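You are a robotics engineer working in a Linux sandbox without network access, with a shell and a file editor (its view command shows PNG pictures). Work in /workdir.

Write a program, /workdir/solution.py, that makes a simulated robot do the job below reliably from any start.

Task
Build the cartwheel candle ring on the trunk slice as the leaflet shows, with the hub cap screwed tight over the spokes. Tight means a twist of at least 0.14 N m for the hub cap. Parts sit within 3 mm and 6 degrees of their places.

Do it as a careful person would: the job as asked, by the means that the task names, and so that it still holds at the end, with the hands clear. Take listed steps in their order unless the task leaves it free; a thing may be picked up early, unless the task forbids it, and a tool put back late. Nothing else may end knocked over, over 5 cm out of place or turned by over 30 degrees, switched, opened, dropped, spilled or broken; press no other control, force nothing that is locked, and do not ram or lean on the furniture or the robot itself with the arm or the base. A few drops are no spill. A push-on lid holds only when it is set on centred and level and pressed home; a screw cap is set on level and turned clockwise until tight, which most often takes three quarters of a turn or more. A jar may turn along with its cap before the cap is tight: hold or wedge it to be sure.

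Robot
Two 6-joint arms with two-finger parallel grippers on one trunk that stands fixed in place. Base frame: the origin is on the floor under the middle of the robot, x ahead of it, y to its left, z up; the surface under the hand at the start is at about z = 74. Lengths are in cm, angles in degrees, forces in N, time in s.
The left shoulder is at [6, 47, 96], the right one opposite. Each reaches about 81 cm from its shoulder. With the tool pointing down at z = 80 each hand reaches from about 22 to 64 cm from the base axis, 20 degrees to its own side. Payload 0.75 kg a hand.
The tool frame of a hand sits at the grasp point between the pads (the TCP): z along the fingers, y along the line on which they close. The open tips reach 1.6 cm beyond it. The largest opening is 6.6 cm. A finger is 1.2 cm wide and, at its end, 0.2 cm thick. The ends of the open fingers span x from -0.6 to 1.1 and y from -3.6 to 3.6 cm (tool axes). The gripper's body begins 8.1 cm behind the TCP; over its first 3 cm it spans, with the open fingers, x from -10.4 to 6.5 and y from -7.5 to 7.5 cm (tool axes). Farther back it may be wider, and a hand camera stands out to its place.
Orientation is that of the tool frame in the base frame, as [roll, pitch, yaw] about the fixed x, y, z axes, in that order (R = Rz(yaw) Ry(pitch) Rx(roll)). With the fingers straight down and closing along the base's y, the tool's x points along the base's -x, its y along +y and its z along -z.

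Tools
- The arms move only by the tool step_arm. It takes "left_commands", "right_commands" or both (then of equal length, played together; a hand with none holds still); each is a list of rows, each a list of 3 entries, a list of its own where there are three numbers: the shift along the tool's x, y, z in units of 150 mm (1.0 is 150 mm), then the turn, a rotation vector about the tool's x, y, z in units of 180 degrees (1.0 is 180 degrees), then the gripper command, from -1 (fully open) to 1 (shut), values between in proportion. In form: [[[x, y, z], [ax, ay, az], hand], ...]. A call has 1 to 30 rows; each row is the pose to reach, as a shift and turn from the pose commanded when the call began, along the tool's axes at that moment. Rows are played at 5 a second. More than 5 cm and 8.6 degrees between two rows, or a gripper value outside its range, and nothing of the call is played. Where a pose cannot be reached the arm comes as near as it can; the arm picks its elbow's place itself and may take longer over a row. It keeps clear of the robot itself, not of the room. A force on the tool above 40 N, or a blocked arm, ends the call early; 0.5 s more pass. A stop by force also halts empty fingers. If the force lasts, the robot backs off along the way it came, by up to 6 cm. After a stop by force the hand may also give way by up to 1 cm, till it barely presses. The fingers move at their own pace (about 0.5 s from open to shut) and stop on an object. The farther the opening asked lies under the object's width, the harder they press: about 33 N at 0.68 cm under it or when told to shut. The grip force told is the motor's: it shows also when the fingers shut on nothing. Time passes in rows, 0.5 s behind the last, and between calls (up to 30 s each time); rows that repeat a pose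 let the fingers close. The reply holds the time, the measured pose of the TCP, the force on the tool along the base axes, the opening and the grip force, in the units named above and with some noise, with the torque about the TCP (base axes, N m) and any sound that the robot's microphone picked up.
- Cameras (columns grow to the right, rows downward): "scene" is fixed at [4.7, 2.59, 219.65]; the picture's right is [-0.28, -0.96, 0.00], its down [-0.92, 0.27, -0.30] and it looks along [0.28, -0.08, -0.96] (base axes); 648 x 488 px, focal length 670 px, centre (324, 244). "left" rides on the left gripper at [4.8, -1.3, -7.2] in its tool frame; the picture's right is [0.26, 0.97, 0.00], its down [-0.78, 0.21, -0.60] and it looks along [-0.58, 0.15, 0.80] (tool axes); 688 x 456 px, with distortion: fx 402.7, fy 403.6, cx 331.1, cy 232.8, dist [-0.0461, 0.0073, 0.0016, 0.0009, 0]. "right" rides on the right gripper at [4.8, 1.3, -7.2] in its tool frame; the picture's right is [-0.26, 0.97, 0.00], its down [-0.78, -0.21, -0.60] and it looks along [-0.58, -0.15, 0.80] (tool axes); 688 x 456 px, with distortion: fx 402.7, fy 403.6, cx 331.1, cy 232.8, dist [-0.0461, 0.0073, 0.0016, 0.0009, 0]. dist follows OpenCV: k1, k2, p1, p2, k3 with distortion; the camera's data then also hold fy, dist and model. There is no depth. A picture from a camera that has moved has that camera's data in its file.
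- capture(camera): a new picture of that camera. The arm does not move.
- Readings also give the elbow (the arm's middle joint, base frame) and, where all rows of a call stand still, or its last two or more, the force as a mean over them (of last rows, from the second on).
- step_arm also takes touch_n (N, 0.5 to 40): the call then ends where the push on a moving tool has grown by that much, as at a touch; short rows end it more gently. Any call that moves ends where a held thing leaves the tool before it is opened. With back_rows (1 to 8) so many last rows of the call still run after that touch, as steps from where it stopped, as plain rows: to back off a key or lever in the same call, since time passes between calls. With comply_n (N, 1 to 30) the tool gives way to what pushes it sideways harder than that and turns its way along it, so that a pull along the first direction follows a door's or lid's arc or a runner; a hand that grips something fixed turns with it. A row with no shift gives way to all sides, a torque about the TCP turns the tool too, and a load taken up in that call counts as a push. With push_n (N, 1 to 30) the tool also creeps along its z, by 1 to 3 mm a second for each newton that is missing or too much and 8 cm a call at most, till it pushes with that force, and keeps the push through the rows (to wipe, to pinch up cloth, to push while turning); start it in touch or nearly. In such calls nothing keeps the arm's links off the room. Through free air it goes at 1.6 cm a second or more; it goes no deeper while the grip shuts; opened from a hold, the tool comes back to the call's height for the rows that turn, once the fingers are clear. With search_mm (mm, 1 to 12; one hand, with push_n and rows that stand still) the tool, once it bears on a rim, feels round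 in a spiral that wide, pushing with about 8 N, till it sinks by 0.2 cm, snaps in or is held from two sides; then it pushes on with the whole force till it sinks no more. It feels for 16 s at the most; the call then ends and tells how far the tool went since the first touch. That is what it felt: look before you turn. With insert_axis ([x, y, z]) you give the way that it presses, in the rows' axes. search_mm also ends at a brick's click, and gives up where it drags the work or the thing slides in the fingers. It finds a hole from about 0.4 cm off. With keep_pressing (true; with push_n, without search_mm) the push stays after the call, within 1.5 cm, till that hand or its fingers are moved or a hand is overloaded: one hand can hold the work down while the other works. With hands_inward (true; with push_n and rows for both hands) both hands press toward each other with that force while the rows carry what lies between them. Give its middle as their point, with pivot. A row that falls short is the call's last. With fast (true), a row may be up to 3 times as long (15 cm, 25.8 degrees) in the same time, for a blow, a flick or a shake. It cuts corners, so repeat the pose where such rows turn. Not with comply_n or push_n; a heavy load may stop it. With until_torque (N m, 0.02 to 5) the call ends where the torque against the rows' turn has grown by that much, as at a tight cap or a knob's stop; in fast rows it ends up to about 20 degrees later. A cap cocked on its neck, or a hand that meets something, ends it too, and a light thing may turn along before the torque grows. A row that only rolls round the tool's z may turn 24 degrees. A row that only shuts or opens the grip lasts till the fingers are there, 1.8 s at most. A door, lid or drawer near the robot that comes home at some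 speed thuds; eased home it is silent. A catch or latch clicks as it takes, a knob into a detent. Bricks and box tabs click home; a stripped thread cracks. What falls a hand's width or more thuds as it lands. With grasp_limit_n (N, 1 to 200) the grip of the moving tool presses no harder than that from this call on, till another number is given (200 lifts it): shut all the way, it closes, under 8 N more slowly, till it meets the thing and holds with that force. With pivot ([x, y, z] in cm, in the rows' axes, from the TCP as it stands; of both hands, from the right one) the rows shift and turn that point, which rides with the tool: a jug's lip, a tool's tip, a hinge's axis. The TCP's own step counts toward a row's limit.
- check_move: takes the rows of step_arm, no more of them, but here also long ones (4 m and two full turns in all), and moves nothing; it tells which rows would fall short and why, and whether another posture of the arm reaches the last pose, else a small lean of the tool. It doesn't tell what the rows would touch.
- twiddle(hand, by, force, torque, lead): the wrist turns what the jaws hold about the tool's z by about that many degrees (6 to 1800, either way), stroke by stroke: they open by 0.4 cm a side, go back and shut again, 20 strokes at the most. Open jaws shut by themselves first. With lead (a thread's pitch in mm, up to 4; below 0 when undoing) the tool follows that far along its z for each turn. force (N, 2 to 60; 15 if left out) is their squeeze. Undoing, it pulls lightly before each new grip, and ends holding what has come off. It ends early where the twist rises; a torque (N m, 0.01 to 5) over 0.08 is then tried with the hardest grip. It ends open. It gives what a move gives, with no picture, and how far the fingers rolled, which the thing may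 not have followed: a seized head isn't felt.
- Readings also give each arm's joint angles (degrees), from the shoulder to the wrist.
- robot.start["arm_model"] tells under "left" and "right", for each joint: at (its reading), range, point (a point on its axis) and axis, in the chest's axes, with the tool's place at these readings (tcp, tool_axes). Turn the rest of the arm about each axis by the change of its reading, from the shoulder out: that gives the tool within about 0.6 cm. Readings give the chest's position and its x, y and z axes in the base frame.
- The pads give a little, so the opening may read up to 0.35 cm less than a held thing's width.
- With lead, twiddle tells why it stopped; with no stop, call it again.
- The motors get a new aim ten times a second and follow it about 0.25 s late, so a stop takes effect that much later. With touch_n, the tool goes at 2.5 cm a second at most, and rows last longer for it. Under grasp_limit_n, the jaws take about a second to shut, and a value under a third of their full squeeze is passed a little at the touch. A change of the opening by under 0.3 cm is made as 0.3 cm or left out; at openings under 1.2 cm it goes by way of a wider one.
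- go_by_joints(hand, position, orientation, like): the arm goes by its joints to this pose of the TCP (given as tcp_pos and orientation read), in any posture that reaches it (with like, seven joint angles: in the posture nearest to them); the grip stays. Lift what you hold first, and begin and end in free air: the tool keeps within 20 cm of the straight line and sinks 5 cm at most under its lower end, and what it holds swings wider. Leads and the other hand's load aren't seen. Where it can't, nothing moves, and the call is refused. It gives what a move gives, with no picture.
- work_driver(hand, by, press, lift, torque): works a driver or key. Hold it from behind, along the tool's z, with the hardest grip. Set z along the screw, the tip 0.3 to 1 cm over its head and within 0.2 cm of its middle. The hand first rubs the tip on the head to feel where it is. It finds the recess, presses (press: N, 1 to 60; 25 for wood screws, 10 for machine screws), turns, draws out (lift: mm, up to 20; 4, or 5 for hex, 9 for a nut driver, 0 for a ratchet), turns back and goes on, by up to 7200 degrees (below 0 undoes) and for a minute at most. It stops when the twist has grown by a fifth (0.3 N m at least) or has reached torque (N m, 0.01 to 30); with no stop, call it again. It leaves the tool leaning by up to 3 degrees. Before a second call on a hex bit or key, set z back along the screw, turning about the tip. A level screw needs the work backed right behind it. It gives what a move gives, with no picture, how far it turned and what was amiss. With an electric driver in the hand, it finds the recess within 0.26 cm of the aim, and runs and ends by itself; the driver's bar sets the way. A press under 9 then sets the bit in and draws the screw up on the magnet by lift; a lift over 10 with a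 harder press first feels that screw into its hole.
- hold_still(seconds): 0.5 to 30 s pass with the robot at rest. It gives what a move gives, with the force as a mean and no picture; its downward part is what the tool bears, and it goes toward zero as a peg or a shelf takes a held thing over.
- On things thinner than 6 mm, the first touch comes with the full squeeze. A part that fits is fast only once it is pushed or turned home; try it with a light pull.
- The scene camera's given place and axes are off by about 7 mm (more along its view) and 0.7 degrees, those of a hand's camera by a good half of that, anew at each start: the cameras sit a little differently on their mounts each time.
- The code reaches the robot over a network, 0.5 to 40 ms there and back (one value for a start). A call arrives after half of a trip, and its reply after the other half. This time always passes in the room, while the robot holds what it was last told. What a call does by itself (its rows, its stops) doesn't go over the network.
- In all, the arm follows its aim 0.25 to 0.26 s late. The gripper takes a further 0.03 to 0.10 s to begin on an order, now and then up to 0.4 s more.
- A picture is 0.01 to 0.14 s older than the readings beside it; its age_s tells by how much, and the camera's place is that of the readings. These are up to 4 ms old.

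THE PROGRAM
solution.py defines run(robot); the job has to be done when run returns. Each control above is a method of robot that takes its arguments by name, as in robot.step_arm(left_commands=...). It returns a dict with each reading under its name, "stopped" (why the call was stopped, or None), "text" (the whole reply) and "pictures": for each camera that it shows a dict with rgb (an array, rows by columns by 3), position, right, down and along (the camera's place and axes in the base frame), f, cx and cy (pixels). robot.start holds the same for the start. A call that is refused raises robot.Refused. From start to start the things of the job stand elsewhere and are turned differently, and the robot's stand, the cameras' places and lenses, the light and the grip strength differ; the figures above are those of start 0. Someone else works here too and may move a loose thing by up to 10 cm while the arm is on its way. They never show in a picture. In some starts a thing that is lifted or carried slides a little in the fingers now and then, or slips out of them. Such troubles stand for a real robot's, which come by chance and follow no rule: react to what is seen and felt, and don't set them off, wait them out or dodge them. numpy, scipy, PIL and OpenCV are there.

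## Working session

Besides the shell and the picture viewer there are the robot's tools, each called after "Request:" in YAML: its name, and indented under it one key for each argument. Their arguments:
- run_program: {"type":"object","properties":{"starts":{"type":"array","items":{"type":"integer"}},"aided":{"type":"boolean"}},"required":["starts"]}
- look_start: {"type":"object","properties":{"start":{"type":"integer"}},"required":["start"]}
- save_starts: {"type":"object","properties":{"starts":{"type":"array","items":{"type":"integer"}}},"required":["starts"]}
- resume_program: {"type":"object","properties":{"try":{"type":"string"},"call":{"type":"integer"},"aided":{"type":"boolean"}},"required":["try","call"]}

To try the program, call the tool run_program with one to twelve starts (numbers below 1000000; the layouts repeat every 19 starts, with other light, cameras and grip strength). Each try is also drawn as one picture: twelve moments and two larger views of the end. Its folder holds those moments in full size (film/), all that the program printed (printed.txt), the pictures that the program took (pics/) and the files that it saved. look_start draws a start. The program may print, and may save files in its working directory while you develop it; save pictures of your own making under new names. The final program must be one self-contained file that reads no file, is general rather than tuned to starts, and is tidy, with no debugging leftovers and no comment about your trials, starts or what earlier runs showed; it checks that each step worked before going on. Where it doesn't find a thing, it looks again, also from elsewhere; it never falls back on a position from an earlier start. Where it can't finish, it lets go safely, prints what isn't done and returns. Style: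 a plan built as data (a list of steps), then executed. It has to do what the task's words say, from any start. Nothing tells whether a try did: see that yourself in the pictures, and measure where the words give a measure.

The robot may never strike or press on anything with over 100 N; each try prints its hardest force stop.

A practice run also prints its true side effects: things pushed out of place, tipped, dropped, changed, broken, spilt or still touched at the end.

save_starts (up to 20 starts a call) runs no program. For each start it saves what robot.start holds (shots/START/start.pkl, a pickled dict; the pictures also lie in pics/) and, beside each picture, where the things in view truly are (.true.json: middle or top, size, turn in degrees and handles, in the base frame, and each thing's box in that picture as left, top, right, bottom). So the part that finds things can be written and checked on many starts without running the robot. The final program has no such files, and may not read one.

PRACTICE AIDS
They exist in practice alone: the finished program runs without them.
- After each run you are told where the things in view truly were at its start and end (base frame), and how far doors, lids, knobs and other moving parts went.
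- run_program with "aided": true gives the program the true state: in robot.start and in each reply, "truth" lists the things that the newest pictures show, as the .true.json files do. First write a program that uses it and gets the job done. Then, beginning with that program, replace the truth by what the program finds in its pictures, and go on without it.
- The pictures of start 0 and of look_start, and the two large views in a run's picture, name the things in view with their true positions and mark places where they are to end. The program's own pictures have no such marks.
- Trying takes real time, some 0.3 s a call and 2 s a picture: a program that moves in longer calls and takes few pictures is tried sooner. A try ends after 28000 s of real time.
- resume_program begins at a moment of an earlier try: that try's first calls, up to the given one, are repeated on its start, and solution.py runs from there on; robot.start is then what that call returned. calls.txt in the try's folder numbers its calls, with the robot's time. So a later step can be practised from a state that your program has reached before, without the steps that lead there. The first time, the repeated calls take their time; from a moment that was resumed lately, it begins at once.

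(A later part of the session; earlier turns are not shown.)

```bash
cd /workdir && ls && wc -l src/*.py && cat src/a_geometry.py src/b_shapes.py
```

```text
__pycache__
build.py
calls.py
capan.py
cgeo.py
dev.py
devrun.py
e1.py
ed.py
err.py
err2.py
exp1.py
geo_finger.py
geo_finger2.py
geo_parts.py
geo_slice.py
hooks.py
kin.py
kinsim.py
lagdata.py
lagfit.py
layouts.py
loadtest.py
ov.py
pics
pk1.py
prog.py
pulls.py
refit.py
rp.py
runs
shots
solution.py
sp1.py
sp2.py
sp3.py
sp4.py
spgeo.py
spgeo2.py
src
start0
stock2.py
stocktest.py
tile.py
tint.py
tmp
tq.py
tr.py
views.py
vis0.py
zoom.py
  123 src/a_geometry.py
  284 src/b_shapes.py
  233 src/c_vision.py
  221 src/d_arm.py
  336 src/e_bench.py
  165 src/f_planning.py
  388 src/g_handling.py
   49 src/z_run.py
 1799 total
"""Builds the cartwheel candle ring on the trunk slice, in the order of the leaflet.

Every part is found in the pictures of the hand cameras, by its colour, and then measured by
fitting a model of its edges. Pictures of the slice also calibrate the arms, so that a held part
can be brought over its seat to a fraction of a millimetre.

Lengths are in cm and angles in degrees, but for the radians in twists. Poses are 4 x 4 matrices.
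"""
import itertools
from collections import namedtuple
from contextlib import suppress

import cv2
import numpy as np
from scipy import ndimage
from scipy.spatial import ConvexHull
from scipy.spatial.transform import Rotation

inv, norm = np.linalg.inv, np.linalg.norm


class Failure(Exception):
    """A step, or one attempt at it, did not work."""


class Hopeless(Failure):
    """A step cannot work, however often it is tried."""


class NoViewpoint(Failure):
    """An arm cannot bring its camera to where it would see a place."""


# ---------------------------------------------------------------------------- geometry

def rx(angle):
    c, s = np.cos(np.radians(angle)), np.sin(np.radians(angle))
    return np.array([[1, 0, 0], [0, c, -s], [0, s, c]])


def ry(angle):
    c, s = np.cos(np.radians(angle)), np.sin(np.radians(angle))
    return np.array([[c, 0, s], [0, 1, 0], [-s, 0, c]])


def rz(angle):
    c, s = np.cos(np.radians(angle)), np.sin(np.radians(angle))
    return np.array([[c, -s, 0], [s, c, 0], [0, 0, 1]])


def frame(axes=np.eye(3), origin=(0, 0, 0)):
    pose = np.eye(4)
    pose[:3, :3], pose[:3, 3] = axes, origin
    return pose


def shift(x=0.0, y=0.0, z=0.0):
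    return frame(origin=(x, y, z))


def move(pose, points):
    return points @ pose[:3, :3].T + pose[:3, 3]


def twist(step):
    """The pose of a shift (first three numbers) and a rotation vector (last three)."""
    return frame(Rotation.from_rotvec(step[3:]).as_matrix(), step[:3])


def untwist(pose):
    return np.r_[pose[:3, 3], Rotation.from_matrix(pose[:3, :3]).as_rotvec()]


def adjoint(pose):
    """The matrix that turns a twist in a pose's frame into the same motion in the outer frame."""
    axes = pose[:3, :3]
    return np.block([[axes, np.cross(pose[:3, 3], axes.T).T], [np.zeros((3, 3)), axes]])


def spread(across, up, tilt, turn):
    """The covariance of a twist that is so uncertain in x and y, in z, about x and y, about z."""
    return np.diag(np.r_[across, across, up, np.radians([tilt, tilt, turn])] ** 2)


def bearing(vector):
    return np.degrees(np.arctan2(vector[1], vector[0]))


def wrap(angle, period=360):
    return (angle + period / 2) % period - period / 2


def lean_of(pose):
    """The angle between a pose's z axis and the vertical."""
    return np.degrees(np.arccos(np.clip(pose[2, 2], -1, 1)))


def levelled(pose):
    return frame(rz(bearing(pose[:, 0])), pose[:3, 3])


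def downward(yaw, tilt=0.0):
    """Tool axes with the camera looking along yaw; a negative tilt points the fingers that way."""
    return rz(yaw) @ np.diag([-1.0, 1.0, -1.0]) @ ry(tilt)


def yaw_of(tool):
    return bearing(tool[:, 1]) - 90


def unit(vector):
    return vector / norm(vector)


def lattice(*axes):
    return np.array(list(itertools.product(*axes)), float)


def circle(radius, count, first=0.0, last=360.0):
    angles = np.radians(first + (last - first) * (np.arange(count) + 0.5) / count)
    return radius * np.c_[np.cos(angles), np.sin(angles)]


# ---------------------------------------------------------------------------- shapes
# An edge sample is a row of a point, a tangent, and what lies on the right of the tangent.

ANY, DARKER, BRIGHTER, BLUER, LESS_RED = range(5)
CONTRASTS = np.array([[0, 0, 0], [-1, -1, -1], [1, 1, 1], [-1, -1, 2], [-1, 1, 1]])
PIN_CIRCLE, CUP_CIRCLE, SLOT_WIDTH, SLOT_FLOOR, WHEEL_HEIGHT = 11.83, 11.9, 1.28, 1.0, 2.25


def line(start, end, count, contrast=ANY):
    start, end = np.array(start, float), np.array(end, float)
    along = (np.arange(count)[:, None] + 1) / (count + 1)
    return np.c_[start + along * (end - start), np.tile(unit(end - start), (count, 1)), np.full(count, contrast)]


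def arc(radius, z, count, first=0.0, last=360.0, centre=(0, 0), contrast=ANY):
    radial = circle(1, count, first, last)
    tangent = np.c_[-radial[:, 1], radial[:, 0], np.zeros(count)] * np.sign(last - first)
    return np.c_[centre + radius * radial, np.full(count, z), tangent, np.full(count, contrast)]


def flanks(radius, bottom, top, count, eye, centre=(0, 0), contrast=ANY):
    """The two outlines of an upright cylinder as seen from the eye."""
    sight = eye[:2] - centre
    half = np.degrees(np.arccos(radius / max(norm(sight), radius)))
    left, right = [centre + radius * rz(bearing(sight) + side * half)[:2, 0] for side in (1, -1)]
    return np.vstack([line([*left, bottom], [*left, top], count, contrast),
                      line([*right, top], [*right, bottom], count, contrast)])


def placed(pose, edges):
    return np.c_[move(pose, edges[:, :3]), edges[:, 3:6] @ pose[:3, :3].T, edges[:, 6]]


def slot_edges(mouth, end):
    """The edges of a spoke's slot, which runs along x from a round face of radius mouth."""
    y = SLOT_WIDTH / 2
    x = np.sqrt(mouth ** 2 - y ** 2)
    return np.vstack([line(start, stop, count)
                      for z, count in ((WHEEL_HEIGHT, 5), (SLOT_FLOOR, 2))
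                      for start, stop in (([x, -y, z], [end, -y, z]), ([end, -y, z], [end, y, z]),
                                          ([end, y, z], [x, y, z]))])


def polar(points, centre=0.0):
    x, y, z = points[..., 0] - centre, points[..., 1], points[..., 2]
    return np.hypot(x, y), np.degrees(np.arctan2(y, x)), z


def common(*distances):
    """The signed distance, roughly, from what several solids have in common."""
    return np.maximum.reduce(np.broadcast_arrays(*distances))


def at_heights(points, *heights):
    return np.vstack([np.c_[points, np.full(len(points), z)] for z in heights])


class Shape:
    """A rigid thing, with its origin on its underside.

    edges(eye) are its edge samples and distance(points) is negative inside it. In a picture its
    core points have its colour and its ring points show the table; turns are the yaws to try.
    Its feet are the points that have to meet their places in its seat. After a fall it leans by
    about one of its rests; between the pads it can turn by twirl at most.
    """
    name = colour = core = ring = None
    height = radius = 0.0
    turns, feet, rests, twirl = (0,), np.zeros((1, 3)), (0,), 5.0

    def outline(self):
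        return self.edges(np.array([30.0, 0, 30]))[::2, :3]


class Slice(Shape):
    """The trunk slice with its hub, stud and pins; its origin is the middle of its top."""
    name, colour, height, radius = 'trunk slice', 'cream', 0.0, 15.5
    thickness, hub, slot_end, stud, stud_top = 3.5, 3.385, 1.66, 0.32, 3.5
    core = at_heights(np.vstack([circle(12.5, 24), circle(7, 12)]), 0)
    ring = circle(19, 30)
    pins = [PIN_CIRCLE * rz(30 + 120 * k + side)[:2, 0] for k in range(3) for side in (-12, 12)]

    def __init__(self):
        sector = np.vstack([arc(self.hub, WHEEL_HEIGHT, 5, 14, 46), slot_edges(self.hub, self.slot_end),
                            arc(self.hub, 0, 4, 0, 60, contrast=BRIGHTER)])
        self.fixed = np.vstack([arc(15, 0, 120, contrast=DARKER), arc(self.stud, self.stud_top, 8)]
                               + [placed(frame(rz(60 * k)), sector) for k in range(6)]
                               + [arc(0.39, 0, 8, centre=pin, contrast=BRIGHTER) for pin in self.pins]
                               + [arc(0.17, 1.71, 6, centre=pin) for pin in self.pins])

    def edges(self, eye):
        return np.vstack([self.fixed, flanks(self.stud, 2.45, 3.3, 3, eye)]
                         + [flanks(0.39, 0.1, 0.9, 3, eye, pin, BRIGHTER) for pin in self.pins])

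    def distance(self, points):
        r, angle, z = polar(points)
        to_slot, to_pin = np.radians(wrap(angle, 60)), np.radians(abs(wrap(angle - 30, 120)) - 12)
        slot = common(abs(r * np.sin(to_slot)) - SLOT_WIDTH / 2, self.slot_end - r * np.cos(to_slot),
                      SLOT_FLOOR - z)
        pin = np.hypot(r * np.cos(to_pin) - PIN_CIRCLE, r * np.sin(to_pin))
        return np.minimum.reduce([common(r - self.radius, z), common(r - self.hub, z - WHEEL_HEIGHT, -slot),
                                  common(r - self.stud, z - self.stud_top),
                                  common(pin - np.interp(z, [1, 1.71], [0.39, 0.17]), z - 1.71)])


class Rim(Shape):
    """A third of the rim; its origin is under its candle cup and its x points outward."""
    name, colour, height, radius = 'rim piece', 'brown', WHEEL_HEIGHT, 12.7
    outer, inner, half, notch_end, cup, bore, cup_top = 13.465, 10.3, 59.3, 11.92, 1.485, 1.21, 4.02
    turns, feet = range(0, 360, 5), at_heights(circle(PIN_CIRCLE, 2, -96, 96) - [CUP_CIRCLE, 0], 0)
    core = at_heights(np.vstack([circle(r, 5, side * 12, side * 57) for r in (11, 12.7) for side in (1, -1)])
                      - [CUP_CIRCLE, 0], 0.3, 2)
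    ring = np.vstack([circle(14.5, 12, -62, 62), circle(9.3, 10, -62, 62), circle(11.9, 2, -130, 130)]) \
        - [CUP_CIRCLE, 0]

    def __init__(self):
        top, outer, inner, half = WHEEL_HEIGHT, self.outer, self.inner, self.half
        end = np.vstack([line([inner, 0, top], [outer, 0, top], 8), line([inner, 0, 0], [outer, 0, 0], 5)]
                        + [line([r, 0, 0], [r, 0, top], 4) for r in (inner, outer)])
        edges = [arc(outer, top, 50, -half, half), arc(outer, 0, 30, -half, half),
                 arc(inner, 0, 30, -half, half), arc(inner, top, 16, -26, 26)]
        for side in (1, -1):
            edges += [arc(inner, top, 8, side * 34, side * half), placed(frame(rz(side * half)), end),
                      placed(frame(rz(side * 30)), slot_edges(inner, self.notch_end)),
                      arc(0.42, top, 12, centre=PIN_CIRCLE * rz(side * 48)[:2, 0])]
        self.fixed = np.vstack([placed(shift(-CUP_CIRCLE), np.vstack(edges)), arc(self.cup, top, 16),
                                arc(self.cup, self.cup_top, 24), arc(self.bore, self.cup_top, 16)])

    def edges(self, eye):
        return np.vstack([self.fixed, flanks(self.cup, WHEEL_HEIGHT, self.cup_top, 4, eye)])

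    def distance(self, points):
        r, angle, z = polar(points, -CUP_CIRCLE)
        to_notch, to_cup = np.radians(abs(angle) - 30), polar(points)[0]
        notch = common(abs(r * np.sin(to_notch)) - SLOT_WIDTH / 2, r * np.cos(to_notch) - self.notch_end,
                       SLOT_FLOOR - z)
        body = common(r - self.outer, self.inner - r, r * np.radians(abs(angle) - self.half),
                      z - WHEEL_HEIGHT, -z, -notch)
        return np.minimum(body, common(to_cup - self.cup, self.bore - to_cup, z - self.cup_top, -z))


class Spoke(Shape):
    """A square bar along x. Its edges are bevelled, so that only its silhouette shows sharply."""
    name, colour, height, radius = 'spoke', 'orange', 1.2, 5.1
    size, bevel = np.array([10.1, 1.2, 1.2]), 0.12
    turns, feet, twirl = range(0, 180, 5), lattice([-4.6, 4.6], [0], [0]), 0.6
    core = at_heights(lattice(np.linspace(-4.5, 4.5, 9), [0]), 0.2, 1)
    ring = np.vstack([lattice(np.linspace(-4.5, 4.5, 5), [-1.3, 1.3]), lattice([-5.8, 5.8], [-0.3, 0.3])])

    def __init__(self):
        self.hull = ConvexHull([signs * (self.size / 2 - self.bevel * (1 - axis)) + [0, 0, self.height / 2]
                                for signs in lattice(*[(-1, 1)] * 3) for axis in np.eye(3)])

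    def edges(self, eye):
        facing, lines = self.hull.equations @ [*eye, 1] > 0, [np.zeros((0, 7))]
        for face, k in np.argwhere(facing[:, None] & ~facing[self.hull.neighbors]):
            start, end = self.hull.points[np.delete(self.hull.simplices[face], k)]
            if np.cross(start - eye, end - eye) @ ([0, 0, self.height / 2] - eye) > 0:
                start, end = end, start
            length = norm(end - start)
            lines += [line(start, end, 18, ANY if length > 5 else BLUER)] * int(length > 0.5)
        return np.vstack(lines)

    def outline(self):
        return at_heights(lattice(np.linspace(-1, 1, 11), [-1, 1]) * self.size[:2] / 2, 0, self.height)

    def distance(self, points):
        return (abs(points - [0, 0, self.height / 2]) - self.size / 2 + self.bevel / 2).max(-1)


class Turned(Shape):
    """A stack of cylinders about z, each given as (radius, bottom, top)."""
    stack = ()

    def edges(self, eye):
        return np.vstack([edges for radius, bottom, top in self.stack
                          for edges in (arc(radius, bottom, 20), arc(radius, top, 20),
                                        flanks(radius, bottom, top, int(2 + 2 * (top - bottom)), eye))])

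    def distance(self, points):
        r, _, z = polar(points)
        return np.minimum.reduce([common(r - radius, bottom - z, z - top) for radius, bottom, top in self.stack])


class Cap(Turned):
    name, colour, height, radius = 'hub cap', 'grey', 2.2, 2.8
    stack = (2.8, 0, 0.45), (1.6, 0.45, 2.2)
    core = at_heights(np.vstack([circle(2.2, 12), circle(1, 4)]), 0.3)
    ring = circle(3.6, 16)


class Candle(Turned):
    name, colour, height, radius = 'candle', 'red', 7.2, 1.1
    stack, rests = ((1.1, 0, 6.6), (0.6, 6.6, 7.2)), (0, 90)
    core = at_heights(circle(0.5, 4), 0.3, 2.2, 4.2, 6.2)
    ring = circle(1.9, 12)

    def edges(self, eye):
        return np.vstack([arc(1.1, 0, 30), flanks(1.1, 0, 6.6, 15, eye, contrast=LESS_RED), arc(1.1, 6.6, 20),
                          arc(0.6, 7.2, 20)])


class Leaflet(Shape):
    """The folded card; its x points from its printed face to its back."""
    name, colour, height, radius = 'leaflet', 'cream', 0.0, 23.5
    depth, width, ridge = 9.65, 21.0, 26.5
    turns = range(-24, 25, 3)
    core = np.array([[9.65 * (z / 26.5 - 1), y, z] for z in (0.8, 2.2) for y in np.linspace(-20, 20, 13)])
    ring = np.vstack([lattice([-11], np.linspace(-20, 20, 9)), lattice([-9, -8], [-23, 23])])

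    def edges(self, eye):
        left, right = [[[-self.depth, y, 0], [0, y, self.ridge]] for y in (self.width, -self.width)]
        return np.vstack([line(right[0], left[0], 40), line(*left, 30), line(*right, 30)])

    def distance(self, points):
        x, y, z = np.moveaxis(points, -1, 0)
        face = (abs(x) * self.ridge + (z - self.ridge) * self.depth) / np.hypot(self.ridge, self.depth)
        return common(face, abs(y) - self.width, z - self.ridge)


class Fingers(Shape):
    """The two fingers at an opening, in the tool frame."""

    def __init__(self, opening):
        self.sides = [frame(np.diag([1, side, 1]), (0, side * opening / 2, 0)) for side in (1, -1)]

    def edges(self, eye):
        one = np.vstack([line([0.75, 0.162, 1.6], [1.422, 1.744, -1.9], 20),
                         line([-0.25, 0, 1.6], [-2.434, 0.6, -4.4], 30), line([0.7, 0, 1.6], [-0.2, 0, 1.6], 8)])
        return np.vstack([placed(side, one) for side in self.sides])

    def distance(self, points):
        return np.ones(points.shape[:-1])

    def hulls(self):
        """Convex pieces that cover the fingers in the hand's own picture."""
        blade = np.array([[0.75, 0, 1.6], [0.75, 0.16, 1.6], [-0.25, 0, 1.6], [-0.25, 0.16, 1.6],
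                          [1.75, 0.5, -3.6], [1.75, 2.5, -3.6], [-3.5, 0.9, -7.4], [-3.5, 2.6, -7.4],
                          [1.75, 0.9, -7.4], [1.75, 2.6, -7.4]])
        knuckle = np.array([[1.6 + x, y, z - 4.6] for x, z in circle(1.2, 8) for y in (0.6, 2.6)])
        return [move(side, piece) for side in self.sides for piece in (blade, knuckle)]

    def balls(self):
        """Balls (x, y, z, radius) that stand for the whole gripper in tests for room."""
        finger = [[x, 0.1 + 0.27 * back, 1.5 - back, 0.1 + 0.18 * back]
                  for back in (0, 0.4, 0.9, 1.5, 2.2, 3, 4, 5.2, 6.5, 8)
                  for x in np.linspace(-0.15 - 0.18 * back, 0.65 + 0.02 * back, 3)]
        fingers = [np.c_[move(side, np.array(finger)[:, :3]), np.array(finger)[:, 3]] for side in self.sides]
        return np.vstack(fingers + [GRIPPER_BODY])


PINCH = np.array([0.25, 0, 1.25])
GRIPPER_BODY = np.vstack([lattice(np.linspace(-9.2, 5.3, 9), np.linspace(-6.3, 6.3, 8), [-9.3], [1.8]),
                          lattice([-7.4, -2, 3.5], [-4.5, 0, 4.5], [-12], [3]),
                          lattice([5.8], [-2, 0, 2], [-8.3], [2.3]), lattice([0], [0], [-16, -20], [5])])


class Wheel(Shape):
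    """The slice with the parts that sit on it, as (shape, pose on the slice)."""
    radius = Slice.radius

    def __init__(self, seated):
        self.pieces = [(SLICE, np.eye(4))] + list(seated)

    def edges(self, eye):
        return np.vstack([placed(pose, shape.edges(move(inv(pose), eye))) for shape, pose in self.pieces])

    def distance(self, points):
        return distance_from(self.pieces, points, 1.5)


def distance_from(pieces, points, far):
    """The signed distance of points from the nearest of some (shape, pose), up to far."""
    nearest = np.full(points.shape[:-1], float(far))
    for shape, pose in pieces:
        local = move(inv(pose), points)
        near = np.hypot(local[..., 0], local[..., 1]) < shape.radius + far
        if near.any():
            nearest[near] = np.minimum(nearest[near], shape.distance(local[near]))
    return nearest


SLICE, RIM, SPOKE, CAP, CANDLE, LEAFLET = Slice(), Rim(), Spoke(), Cap(), Candle(), Leaflet()
```

```bash
cd /workdir && cat src/c_vision.py src/d_arm.py
```

```text
# ---------------------------------------------------------------------------- pictures

CELL = 0.4
BENCH = np.stack(np.meshgrid(np.arange(10, 104, CELL), np.arange(-84, 68, CELL), indexing='ij'), -1)
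SIGHT_STEPS = np.cumsum(np.linspace(0.05, 0.6, 26))

Fit = namedtuple('Fit', 'pose information score support')


class View:
    """A hand camera's picture, with the arm's joint readings and its fingers masked out."""

    def __init__(self, picture, joints):
        self.joints = joints
        self.focal = np.array([picture['f'], picture.get('fy', picture['f'])])
        self.centre = np.array([picture['cx'], picture['cy']])
        self.distortion = np.array(picture.get('dist', np.zeros(5)), float)
        self.image = cv2.GaussianBlur(np.asarray(picture['rgb'], np.float32), (0, 0), 0.8)
        self.size = np.array(self.image.shape[1::-1])
        self.slopes = [cv2.Sobel(self.image, -1, *order, scale=1 / 8) for order in ((1, 0), (0, 1))]
        self.level = cv2.GaussianBlur(self.image.mean(2), (0, 0), 4) + 0.15 * np.percentile(self.image[::4, ::4], 90)
        self.open = np.ones(self.image.shape[:2], np.uint8)
        self.colours = {}

    def project(self, points):
        x, y = np.moveaxis(points[..., :2] / np.maximum(points[..., 2:], 0.3), -1, 0)
        k1, k2, p1, p2, k3 = self.distortion
        r = np.minimum(x * x + y * y, 3)
        gain = 1 + r * (k1 + r * (k2 + r * k3))
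        return self.centre + self.focal * np.stack([x * gain + 2 * p1 * x * y + p2 * (r + 2 * x * x),
                                                    y * gain + 2 * p2 * x * y + p1 * (r + 2 * y * y)], -1)

    def mask(self, hulls, margin):
        """Leaves out what convex pieces, given in the camera's frame, cover."""
        for hull in hulls:
            points = np.vstack([hull + part * (np.roll(hull, k, 0) - hull)
                                for k in range(1, len(hull)) for part in (0, 0.25, 0.5)])
            pixels = np.clip(self.project(points[points[:, 2] > 0.8]), -3000, 3000).astype(np.int32)
            cv2.fillConvexPoly(self.open, cv2.convexHull(pixels), 0)
        self.open = cv2.erode(self.open, np.ones((2 * margin + 1, 2 * margin + 1), np.uint8))

    def rays(self, pixels):
        matrix = np.array([[self.focal[0], 0, self.centre[0]], [0, self.focal[1], self.centre[1]], [0, 0, 1]])
        flat = cv2.undistortPoints(np.array(pixels, float).reshape(-1, 1, 2), matrix, self.distortion)
        return np.c_[flat[:, 0], np.ones(len(flat))]

    def hide(self, shape, pose):
        """Leaves out what a part covers."""
        depths = np.arange(-1, 1, 0.02) * (shape.radius + shape.height) + pose[2, 3]
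        rows, columns = [np.linspace(4, size - 5, size // 8) for size in self.size[::-1]]
        points = self.rays(lattice(rows, columns)[:, ::-1])[:, None] * depths[depths > 3, None]
        free = distance_from([(shape, pose)], points, 1).min(1, initial=1).reshape(len(rows), -1) > 0.2
        self.open &= cv2.resize(np.uint8(free), tuple(self.size), interpolation=cv2.INTER_NEAREST)
        self.colours = {}

    def clearest(self):
        """The line of sight through the middle of the widest part of the picture that is left."""
        depth = ndimage.distance_transform_edt(np.pad(self.open[::4, ::4], 1))
        return self.rays(4 * np.array(np.unravel_index(depth.argmax(), depth.shape)[::-1]))[0]

    def sample(self, image, points):
        """An image's values where a 2-d array of points shows, and zero outside the picture."""
        return cv2.remap(image, self.project(points).astype(np.float32), None, cv2.INTER_LINEAR)

    # Finding by colour

    def classify(self):
        """Sorts the pixels by their colour as compared with the table's green."""
        logs = np.log(self.image + 6)
        tones = np.dstack([logs[..., 0] - logs[..., 1], logs[..., 2] - logs[..., 1], logs.mean(2)])
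        samples, green = tones[::4, ::4][self.open[::4, ::4] > 0], np.array([-0.15, -0.2, 4.4])
        for window in (0.14, 0.08):
            near = samples[(norm(samples[:, :2] - green[:2], axis=1) < window) & (samples[:, 2] > 3.4)]
            green = np.median(near, 0) if len(near) > 200 else green
        red, blue, light = np.moveaxis(tones - green, 2, 0)
        classes = {'table': (abs(red) < 0.12) & (abs(blue + 0.05) < 0.15) & (light < 0.5),
                   'cream': (abs(red - 0.28) < 0.11) & (abs(blue) < 0.13) & (light > -0.5),
                   'orange': (red > 0.36) & (blue < -0.11) & (red + blue < 0.42),
                   'brown': (red + blue > 0.4) & (abs(red - 0.7) < 0.3),
                   'red': (red > 0.95) & (blue > -0.2),
                   'grey': (red < 0.36) & (blue > 0.08) & (light < 0.3),
                   'seen': True}
        self.colours = {name: np.float32(pixels & (self.open > 0)) for name, pixels in classes.items()}

    def shows(self, colour, points):
        if not self.colours:
            self.classify()
        return self.sample(self.colours[colour], points)

    def share(self, colour, points):
        return self.shows(colour, points[None]).mean()

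    def bench(self, colour, camera, z):
        """How far each cell of the bench shows a colour, at the height z."""
        return self.shows(colour, move(inv(camera), np.dstack([BENCH, np.full(BENCH.shape[:2], z)])))

    def search(self, shape, camera, floor, least=0.65):
        """The places, as (score, pose), where a shape seems to stand on the height floor."""
        heights, layer = np.unique(shape.core[:, 2], return_inverse=True)
        colour = np.array([self.bench(shape.colour, camera, floor + z) for z in heights])
        table = np.maximum(*[self.bench('table', camera, floor + z) for z in (0, shape.height)])
        seen = self.bench('seen', camera, floor)
        best = np.zeros(seen.shape), np.zeros(seen.shape)
        for turn in shape.turns:
            core, ring = [np.rint(points[:, :2] @ rz(turn)[:2, :2].T / CELL).astype(int)
                          for points in (shape.core, shape.ring)]
            probes = [shifted(colour[layer[k]], core[k]) for k in range(0, len(core), len(core) // 5)]
            cells = np.argwhere(sum(probes) > 0.55 * len(probes))
            inside, around = [tuple(np.clip(cells[:, None] + offsets, 0, np.array(seen.shape) - 1).T)
                              for offsets in (core, ring)]
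            filled = colour[(layer[:, None], *inside)].mean(0) / np.maximum(seen[inside].mean(0), 0.75)
            framed = table[around].mean(0) / np.maximum(seen[around].mean(0), 0.85)
            score = np.minimum(filled, 1) * np.sqrt(np.minimum(framed, 1))
            better = score > best[0][tuple(cells.T)]
            best[0][tuple(cells[better].T)], best[1][tuple(cells[better].T)] = score[better], turn
        peaks = (best[0] > least) & (best[0] >= ndimage.maximum_filter(best[0], 9))
        found = []
        for cell in sorted(map(tuple, np.argwhere(peaks)), key=lambda cell: -best[0][cell]):
            if all(norm(BENCH[cell] - pose[:2, 3]) > 2 for _, pose in found):
                found.append((best[0][cell], frame(rz(best[1][cell]), [*BENCH[cell], floor])))
        return found

    # Measuring by edges

    def linearise(self, pose, edges):
        """Pixels and normals of edge samples, and how a twist of the shape moves them across."""
        points = move(pose, edges[:, :3])
        pixels = self.project(points)
        tangents = (self.project(points + 0.02 * edges[:, 3:6] @ pose[:3, :3].T) - pixels) / 0.02
        lengths = norm(tangents, axis=1) + 1e-9
        normals = np.c_[-tangents[:, 1], tangents[:, 0]] / lengths[:, None]
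        shifts = np.stack([((self.project(points + 0.02 * axis) - pixels) * normals).sum(1) / 0.02
                           for axis in pose[:3, :3].T], 1)
        usable = (lengths * points[:, 2] > 0.25 * self.focal[0]) & (points[:, 2] > 2)
        return pixels, normals, np.c_[shifts, np.cross(edges[:, :3], shifts)], usable

    def visible_edges(self, shape, pose, others=()):
        """The edge samples that neither the shape itself, the fingers nor the others hide."""
        eye = inv(pose)[:3, 3]
        edges = shape.edges(eye)
        pixels, _, _, usable = self.linearise(pose, edges)
        usable &= (pixels > 4).all(1) & (pixels < self.size - 5).all(1)
        usable[usable] = self.open[tuple(pixels[usable].astype(int).T[::-1])] > 0
        edges = edges[usable]
        sight = eye - edges[:, :3]
        sight = edges[:, None, :3] + (sight / norm(sight, axis=1)[:, None])[:, None] * SIGHT_STEPS[:, None]
        clear = (shape.distance(sight) > -0.012) & (distance_from(others, move(pose, sight), 1) > -0.012)
        return edges[clear.all(1)]

    def profile(self, pixels, normals, contrast, reach):
        """Along each normal: the picture's slope, and how much it looks like the edge (0 to 1)."""
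        spots = (pixels[:, None] + normals[:, None] * np.arange(-reach, reach + 1)[:, None]).astype(np.float32)
        dx, dy, level, colour = [cv2.remap(image, spots, None, cv2.INTER_LINEAR)
                                 for image in (*self.slopes, self.level, self.image)]
        nx, ny = normals.T[..., None, None]
        across, along = dx * nx + dy * ny, dx * ny - dy * nx
        slope = norm(across, axis=2)
        wrong = (across / (colour + 6) * CONTRASTS[contrast.astype(int), None]).sum(2) < 0
        strength = np.maximum(slope - 1.5 * norm(along, axis=2), 0) * ~wrong / np.maximum(level, 1)
        return slope, strength ** 2 / (strength ** 2 + 0.01)

    def match(self, pixels, normals, contrast, reach):
        """How far off, in pixels, the likeliest edge lies from each sample, and its weight."""
        slope, likeness = self.profile(pixels, normals, contrast, reach + 1)
        offsets, rows = np.arange(-reach, reach + 1), np.arange(len(pixels))
        likeness = likeness[:, 1:-1] * (slope[:, 1:-1] >= slope[:, :-2]) * (slope[:, 1:-1] > slope[:, 2:])
        peak = (likeness * np.exp(-0.5 * (offsets / reach) ** 2)).argmax(1)
        before, at, after = [slope[rows, peak + k] for k in range(3)]
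        fraction = 0.5 * (before - after) / np.minimum(before - 2 * at + after, -1e-6)
        return offsets[peak] + np.clip(fraction, -0.5, 0.5), likeness[rows, peak]

    def coarse_step(self, edges, pose, offset, prior, scope):
        """The twist that lays most samples on edges, found by narrowing down random trials."""
        pixels, normals, jacobian, _ = self.linearise(pose, edges)
        reach = int(np.clip(3 * np.sqrt(((jacobian @ scope) * jacobian).sum(1).max()), 4, 70))
        likeness = np.pad(self.profile(pixels, normals, edges[:, 6], reach)[1], ((0, 0), (1, 1)))
        random, step = np.random.default_rng(0), np.zeros(6)
        for _ in range(6):
            blur = max(0.2 * np.sqrt(((jacobian @ scope) * jacobian).sum(1).mean()), 0.7)
            blurred = ndimage.gaussian_filter1d(ndimage.maximum_filter1d(likeness, 2 * int(blur) + 1), blur)
            trials = step + random.standard_normal((1000, 6)) @ np.linalg.cholesky(scope).T
            columns = np.clip(np.rint(trials @ jacobian.T).astype(int) + reach + 1, 0, 2 * reach + 2)
            scores = blurred[np.arange(len(edges)), columns].sum(1)
            scores -= (((trials + offset) @ prior) * (trials + offset)).sum(1)
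            best = trials[np.argsort(-scores)[:40]]
            step, scope = best[:10].mean(0), np.cov(best.T) + 0.08 * scope
        return step

    def fit(self, shape, guess, scope, others=()):
        """Fits a shape's pose in the camera's frame, from a guess with the covariance scope."""
        pose, prior = guess, inv(scope)
        for narrowing in (1, 6, None):
            edges = self.visible_edges(shape, pose, others)
            if len(edges) < 8:
                return Fit(guess, np.zeros((6, 6)), 0.0, 0.0)
            if narrowing:
                few = edges[::1 + len(edges) // 300]
                pose = pose @ twist(self.coarse_step(few, pose, untwist(inv(guess) @ pose), prior, scope / narrowing))
        for reach in (5, 3, 2, 2):
            pixels, normals, jacobian, _ = self.linearise(pose, edges)
            gaps, likeness = self.match(pixels, normals, edges[:, 6], reach)
            offset, step = untwist(inv(guess) @ pose), np.zeros(6)
            for _ in range(6):
                weights = likeness / (1 + ((gaps - jacobian @ step) / (0.4 * reach)) ** 2) ** 2
                information = jacobian.T @ (jacobian * weights[:, None])
                step = np.linalg.solve(information + prior, jacobian.T @ (weights * gaps) - prior @ offset)
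            pose = pose @ twist(step)
        return Fit(pose, information, weights.mean(), weights.sum())


def fullest_pose(shape, density, corner):
    """The (score, pose) at which a shape lies best in a block of cells, found by breeding trials."""
    random, seeds, count = np.random.default_rng(0), np.argwhere(density > 0.7), 8000
    if len(seeds) < 20:
        return 0.0, None
    angles = random.normal(0, [8, 12, 1000], (count, 3)) + np.outer(random.choice(shape.rests, count), [0, 1, 0])
    axes = Rotation.from_euler('xyz', angles, degrees=True)
    origins = corner + CELL * random.choice(seeds, count) - axes.apply(random.choice(shape.core, count))
    smooth = ndimage.gaussian_filter(density, 0.8)
    for scatter in 0.8 * 0.7 ** np.arange(8):
        points = origins[:, None] + shape.core @ axes.as_matrix().transpose(0, 2, 1)
        scores = ndimage.map_coordinates(smooth, ((points - corner) / CELL).T, order=1).mean(0)
        best = np.repeat(np.argsort(-scores)[:50], 60)
        steps = random.normal(0, scatter, (len(best), 6)) * (np.arange(len(best)) % 60 > 0)[:, None]
        axes, origins = Rotation.from_rotvec(steps[:, 3:] / 8) * axes[best], origins[best] + steps[:, :3]
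    return scores.max(), frame(axes[0].as_matrix(), origins[0])


def shifted(cells, offset):
    """A map of the bench in which each cell holds the value of the cell at an offset from it."""
    return np.roll(cells, -offset, (0, 1))


# ---------------------------------------------------------------------------- arms

OPEN, UPPER_ARM, FOREARM, HAND_LENGTH = 6.6, np.array([6.0, 0.0, 30.0]), 30.0, 20.0
LONGEST_STRETCH, EMPTY = 60.1, 0.3


class Arm:
    """One arm: its kinematics and the joint angles that it was last told, which rows build on."""

    def __init__(self, robot, side):
        self.robot, self.side = robot, side
        self.outward = 1 if side == 'left' else -1
        self.shoulder = np.array([6.0, 47.0 * self.outward, 96.0])
        self.limits = np.delete(robot.start['arm_model'][side]['range'], 2, 0).T
        self.limits[0, 1] = -15  # Leaning back any farther swings the elbow out into the room.
        self.friction = np.array([[-0.12, -0.15, -0.05, -0.15, -0.3, -0.25], [0.1, 0.8, 0.8, 0.15, 0.3, 0.15]])
        self.read(robot.start)
        self.aim, self.opening, self.load, self.stop = self.joints, OPEN, None, None
        picture = robot.start['pictures'][side]
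        axes = Rotation.from_matrix(np.array([picture[axis] for axis in ('right', 'down', 'along')]).T)
        self.mount = inv(self.forward(self.joints)) @ frame(axes.as_matrix(), picture['position'])
        self.fingers = inv(self.mount)

    def forward(self, joints):
        waist, shoulder, elbow, forearm, wrist, roll = joints
        lower = rz(waist) @ ry(shoulder + elbow)
        axes = lower @ rz(forearm) @ ry(wrist) @ rz(roll)
        return frame(axes, self.shoulder + rz(waist) @ ry(shoulder) @ UPPER_ARM
                     + FOREARM * lower[:, 2] + HAND_LENGTH * axes[:, 2])

    def inverse(self, pose, longest=LONGEST_STRETCH):
        """The joint angles for a tool pose; where it is too far, those that reach toward it."""
        wrist = pose[:3, 3] - HAND_LENGTH * pose[:3, 2] - self.shoulder
        span, upper = np.clip(norm(wrist), 5, longest), norm(UPPER_ARM)
        crank = np.degrees(np.arctan2(UPPER_ARM[0], UPPER_ARM[2]))
        bend = np.degrees(np.arccos((span ** 2 - upper ** 2 - FOREARM ** 2) / (2 * upper * FOREARM)))
        rise = np.degrees(np.arccos((span ** 2 + upper ** 2 - FOREARM ** 2) / (2 * upper * span)))
        waist, elbow = bearing(wrist), bend + crank
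        shoulder = bearing([wrist[2], norm(wrist[:2])]) - rise - crank
        hand = (rz(waist) @ ry(shoulder + elbow)).T @ pose[:3, :3]
        return np.array([waist, shoulder, elbow, bearing(hand[:2, 2]), lean_of(hand),
                         bearing([-hand[2, 0], hand[2, 1]])])

    def slack(self, joints):
        """How many degrees the joints are from their limits and from the stretched wrist and elbow."""
        return min((joints - self.limits[0]).min(), (self.limits[1] - joints).min(),
                   (joints[2] - 26) / 2, (joints[4] - 13) / 2, (80 - abs(joints[3])) / 2)

    def read(self, reply):
        self.reply = reply
        axes = Rotation.from_euler('xyz', reply[self.side + '_orientation'], degrees=True).as_matrix()
        self.joints = self.inverse(frame(axes, reply[self.side + '_tcp_pos']), 60.59)
        self.width = reply[self.side + '_gripper_width']

    def call(self, tool, **arguments):
        try:
            self.read(tool(**arguments))
        except self.robot.Refused as refusal:
            raise Failure(f'a move of the {self.side} arm was refused: {refusal}') from refusal

    def jump(self, joints):
        """Goes to joint angles by an absolute move, after which the aim is known for sure."""
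        pose, mirror = self.forward(joints), -self.outward
        angles = Rotation.from_matrix(pose[:3, :3]).as_euler('xyz', degrees=True)
        self.call(self.robot.go_by_joints, hand=self.side, position=pose[:3, 3].tolist(), orientation=angles.tolist(),
                  like=np.insert(joints * [mirror, 1, 1, mirror, 1, mirror], 2, 0).tolist())
        self.aim = joints

    def play(self, aims, **options):
        """Plays joint aims as rows; tells whether all of them ran. After a stop the aim is set anew."""
        for first in range(0, len(aims), 30):
            start, rows = inv(self.forward(self.aim)), []
            for aim in aims[first:first + 30]:
                step = untwist(start @ self.forward(aim))
                rows.append([(step[:3] / 15).tolist(), (step[3:] / np.pi).tolist(), 1 - 2 * self.opening / OPEN])
            self.call(self.robot.step_arm, **{self.side + '_commands': rows}, **options)
            self.aim, self.stop = aim, self.reply['stopped']
            if self.stop:
                self.aim = self.joints
                with suppress(Failure):
                    self.jump(self.aim_for(self.joints, self.joints))
                return False
        return True

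    def rows_between(self, start, end, pace):
        """Joint aims along a straight line, with at most pace cm and 8 degrees between them."""
        count = 1
        while True:
            aims = np.linspace(start, end, count + 1)
            poses = [self.forward(aim) for aim in aims]
            steps = np.array([untwist(inv(a) @ b) for a, b in zip(poses, poses[1:])])
            excess = max(norm(steps[:, :3], axis=1).max() / pace, np.degrees(norm(steps[:, 3:], axis=1)).max() / 8,
                         abs(end - start)[:5].max() / count / 7)
            if excess <= 1:
                return list(aims[1:])
            count = int(count * excess) + 1

    def aim_for(self, goal, start):
        """The aim under which the joints, coming from start against friction and weight, rest at goal."""
        upper, lower, hand = np.sin(np.radians(np.cumsum(goal[[1, 2, 4]]) + [11, 0, 0]))
        moment = 1.27 * upper + 0.45 * lower + 0.53 * hand
        lag = self.friction + [[0, share * moment, 0, 0, 0.4 * hand, 0] for share in (0.35, 1)]
        rising = np.clip(0.5 + (goal - start) / 0.12, 0, 1)
        return goal - rising * lag[0] - (1 - rising) * lag[1]

    def go(self, route, pace=4.0, **options):
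        """Moves through a list of joint angles and learns how the joints lag at its end."""
        start = self.joints
        last = self.aim_for(route[0], start) - (route[0] - start)
        aims = self.rows_between(self.aim, last, pace)
        for goal in route:
            aim, travel = self.aim_for(goal, start), goal - start
            aims += self.rows_between(last, aim, pace)
            start, last = goal, aim
        if not self.play(aims + [last], **options):
            return False
        self.friction += 0.25 * np.clip(self.joints - goal, -0.4, 0.4) * [travel > 0.5, travel < -0.5]
        return True

    def roll(self, end, pace, **options):
        """Rolls the wrist alone to an angle, by about pace degrees a row; tells whether it got there."""
        angles = np.linspace(self.aim[5], end, 2 + int(abs(end - self.aim[5]) / pace))
        return self.play([np.r_[self.aim[:5], angle] for angle in angles[1:]], **options)

    def grip(self, opening, rows=3, **options):
        self.opening = min(opening, OPEN)
        return self.play([self.aim] * rows, **options)

    def snap(self, margin=6):
        view = View(self.robot.capture(camera=self.side)['pictures'][self.side], self.joints)
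        if margin:
            view.mask([move(self.fingers, hull) for hull in Fingers(self.width).hulls()], margin)
        return view


class Calibration:
    """A Kalman filter over the errors of both arms and the place of the slice.

    An arm has six joint offsets and three twists: of its base, of its camera on the hand, and a
    small drift that fades as the arm moves. The last four numbers are x, y, z and yaw of the slice.
    """
    BLOCKS = {'left': 0, 'right': 24}
    JOINTS = np.diag([0.8, 0.6, 0.8, 2.0, 2.5, 2.0]) ** 2
    BASE, MOUNT, DRIFT = spread(0.35, 0.15, 0.15, 0.1), spread(0.4, 0.4, 0.35, 0.35), spread(0.04, 0.04, 0.08, 0.08)

    def __init__(self):
        self.state = np.r_[np.zeros(48), 0, 0, 77.5, 0]
        self.covariance = np.diag(np.r_[np.tile(np.r_[tuple(np.diag(part) for part in (
            self.JOINTS, self.BASE, self.MOUNT, self.DRIFT))], 2), 0, 0, 0.5, 0])
        self.last = {}

    def errors(self, arm, state):
        joints, base, mount, drift = state[self.BLOCKS[arm.side]:][:24].reshape(4, 6)
        return joints, shift(*arm.shoulder) @ twist(base) @ shift(*-arm.shoulder), arm.mount @ twist(mount + drift)

    def camera(self, arm, joints, state=None):
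        offsets, base, mount = self.errors(arm, self.state if state is None else state)
        return base @ arm.forward(joints + offsets) @ mount

    def hand(self, arm, joints):
        """Where the tool frame truly is at these joint readings."""
        return self.camera(arm, joints) @ arm.fingers

    def spindle(self, arm):
        """The frame, in the tool's, whose z is the axis of the wrist's roll."""
        return inv(self.errors(arm, self.state)[2] @ arm.fingers)

    def solver(self, arm):
        """A function that gives the joint readings at which the tool truly has a pose."""
        offsets, base, mount = self.errors(arm, self.state)
        before, after = inv(base), inv(mount @ arm.fingers)
        return lambda pose: arm.inverse(before @ pose @ after) - offsets

    def wheel(self, state=None):
        x, y, z, yaw = (self.state if state is None else state)[48:]
        return frame(rz(yaw), (x, y, z))

    def unsettle(self, across, turn, pose=None):
        """Allows for the slice having moved, to about the pose if one is given."""
        if pose is not None:
            self.state[[48, 49, 51]] = *pose[:2, 3], bearing(pose[:, 0])
        self.covariance[[48, 49, 51], [48, 49, 51]] += across ** 2, across ** 2, turn ** 2

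    def linearise(self, arm, joints, state):
        """The slice's pose in the camera's frame, and its twist for a change of the state."""
        def seen(state):
            return inv(self.camera(arm, joints, state)) @ self.wheel(state)
        pose, jacobian = seen(state), np.zeros((6, len(state)))
        for k in np.r_[self.BLOCKS[arm.side] + np.arange(24), 48:52]:
            jacobian[:, k] = untwist(inv(pose) @ seen(state + 1e-4 * (np.arange(len(state)) == k))) / 1e-4
        return pose, jacobian

    def predict(self, arm, joints):
        """Where a picture at these joint readings should show the slice, with the covariance."""
        drift = self.BLOCKS[arm.side] + np.arange(18, 24)
        kept = np.ones(len(self.state))
        kept[drift] = np.exp(-0.03 - norm(joints - self.last.get(arm.side, joints)) / 25)
        self.last[arm.side] = joints
        self.state *= kept
        self.covariance *= np.outer(kept, kept)
        self.covariance[np.ix_(drift, drift)] += (1 - kept[drift] ** 2) * self.DRIFT
        pose, jacobian = self.linearise(arm, joints, self.state)
        return pose, jacobian @ self.covariance @ jacobian.T

    def update(self, arm, joints, fit):
        """Takes in a fit of the slice; where it is far from what was expected, the slice has moved."""
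        information, state = fit.information / 4, self.state
        for round_ in range(4):
            pose, jacobian = self.linearise(arm, joints, state)
            gap = untwist(inv(pose) @ fit.pose) + jacobian @ (state - self.state)
            weight = np.linalg.solve(information @ jacobian @ self.covariance @ jacobian.T + np.eye(6), information)
            if round_ == 0 and gap @ weight @ gap > 30:
                self.unsettle(0.2 + norm(gap[:2]), 0.5 + np.degrees(abs(gap[5])))
                continue
            gain = self.covariance @ jacobian.T @ weight
            state = self.state + gain @ gap
        self.state = state
        self.covariance -= gain @ jacobian @ self.covariance
        self.covariance = (self.covariance + self.covariance.T) / 2
```

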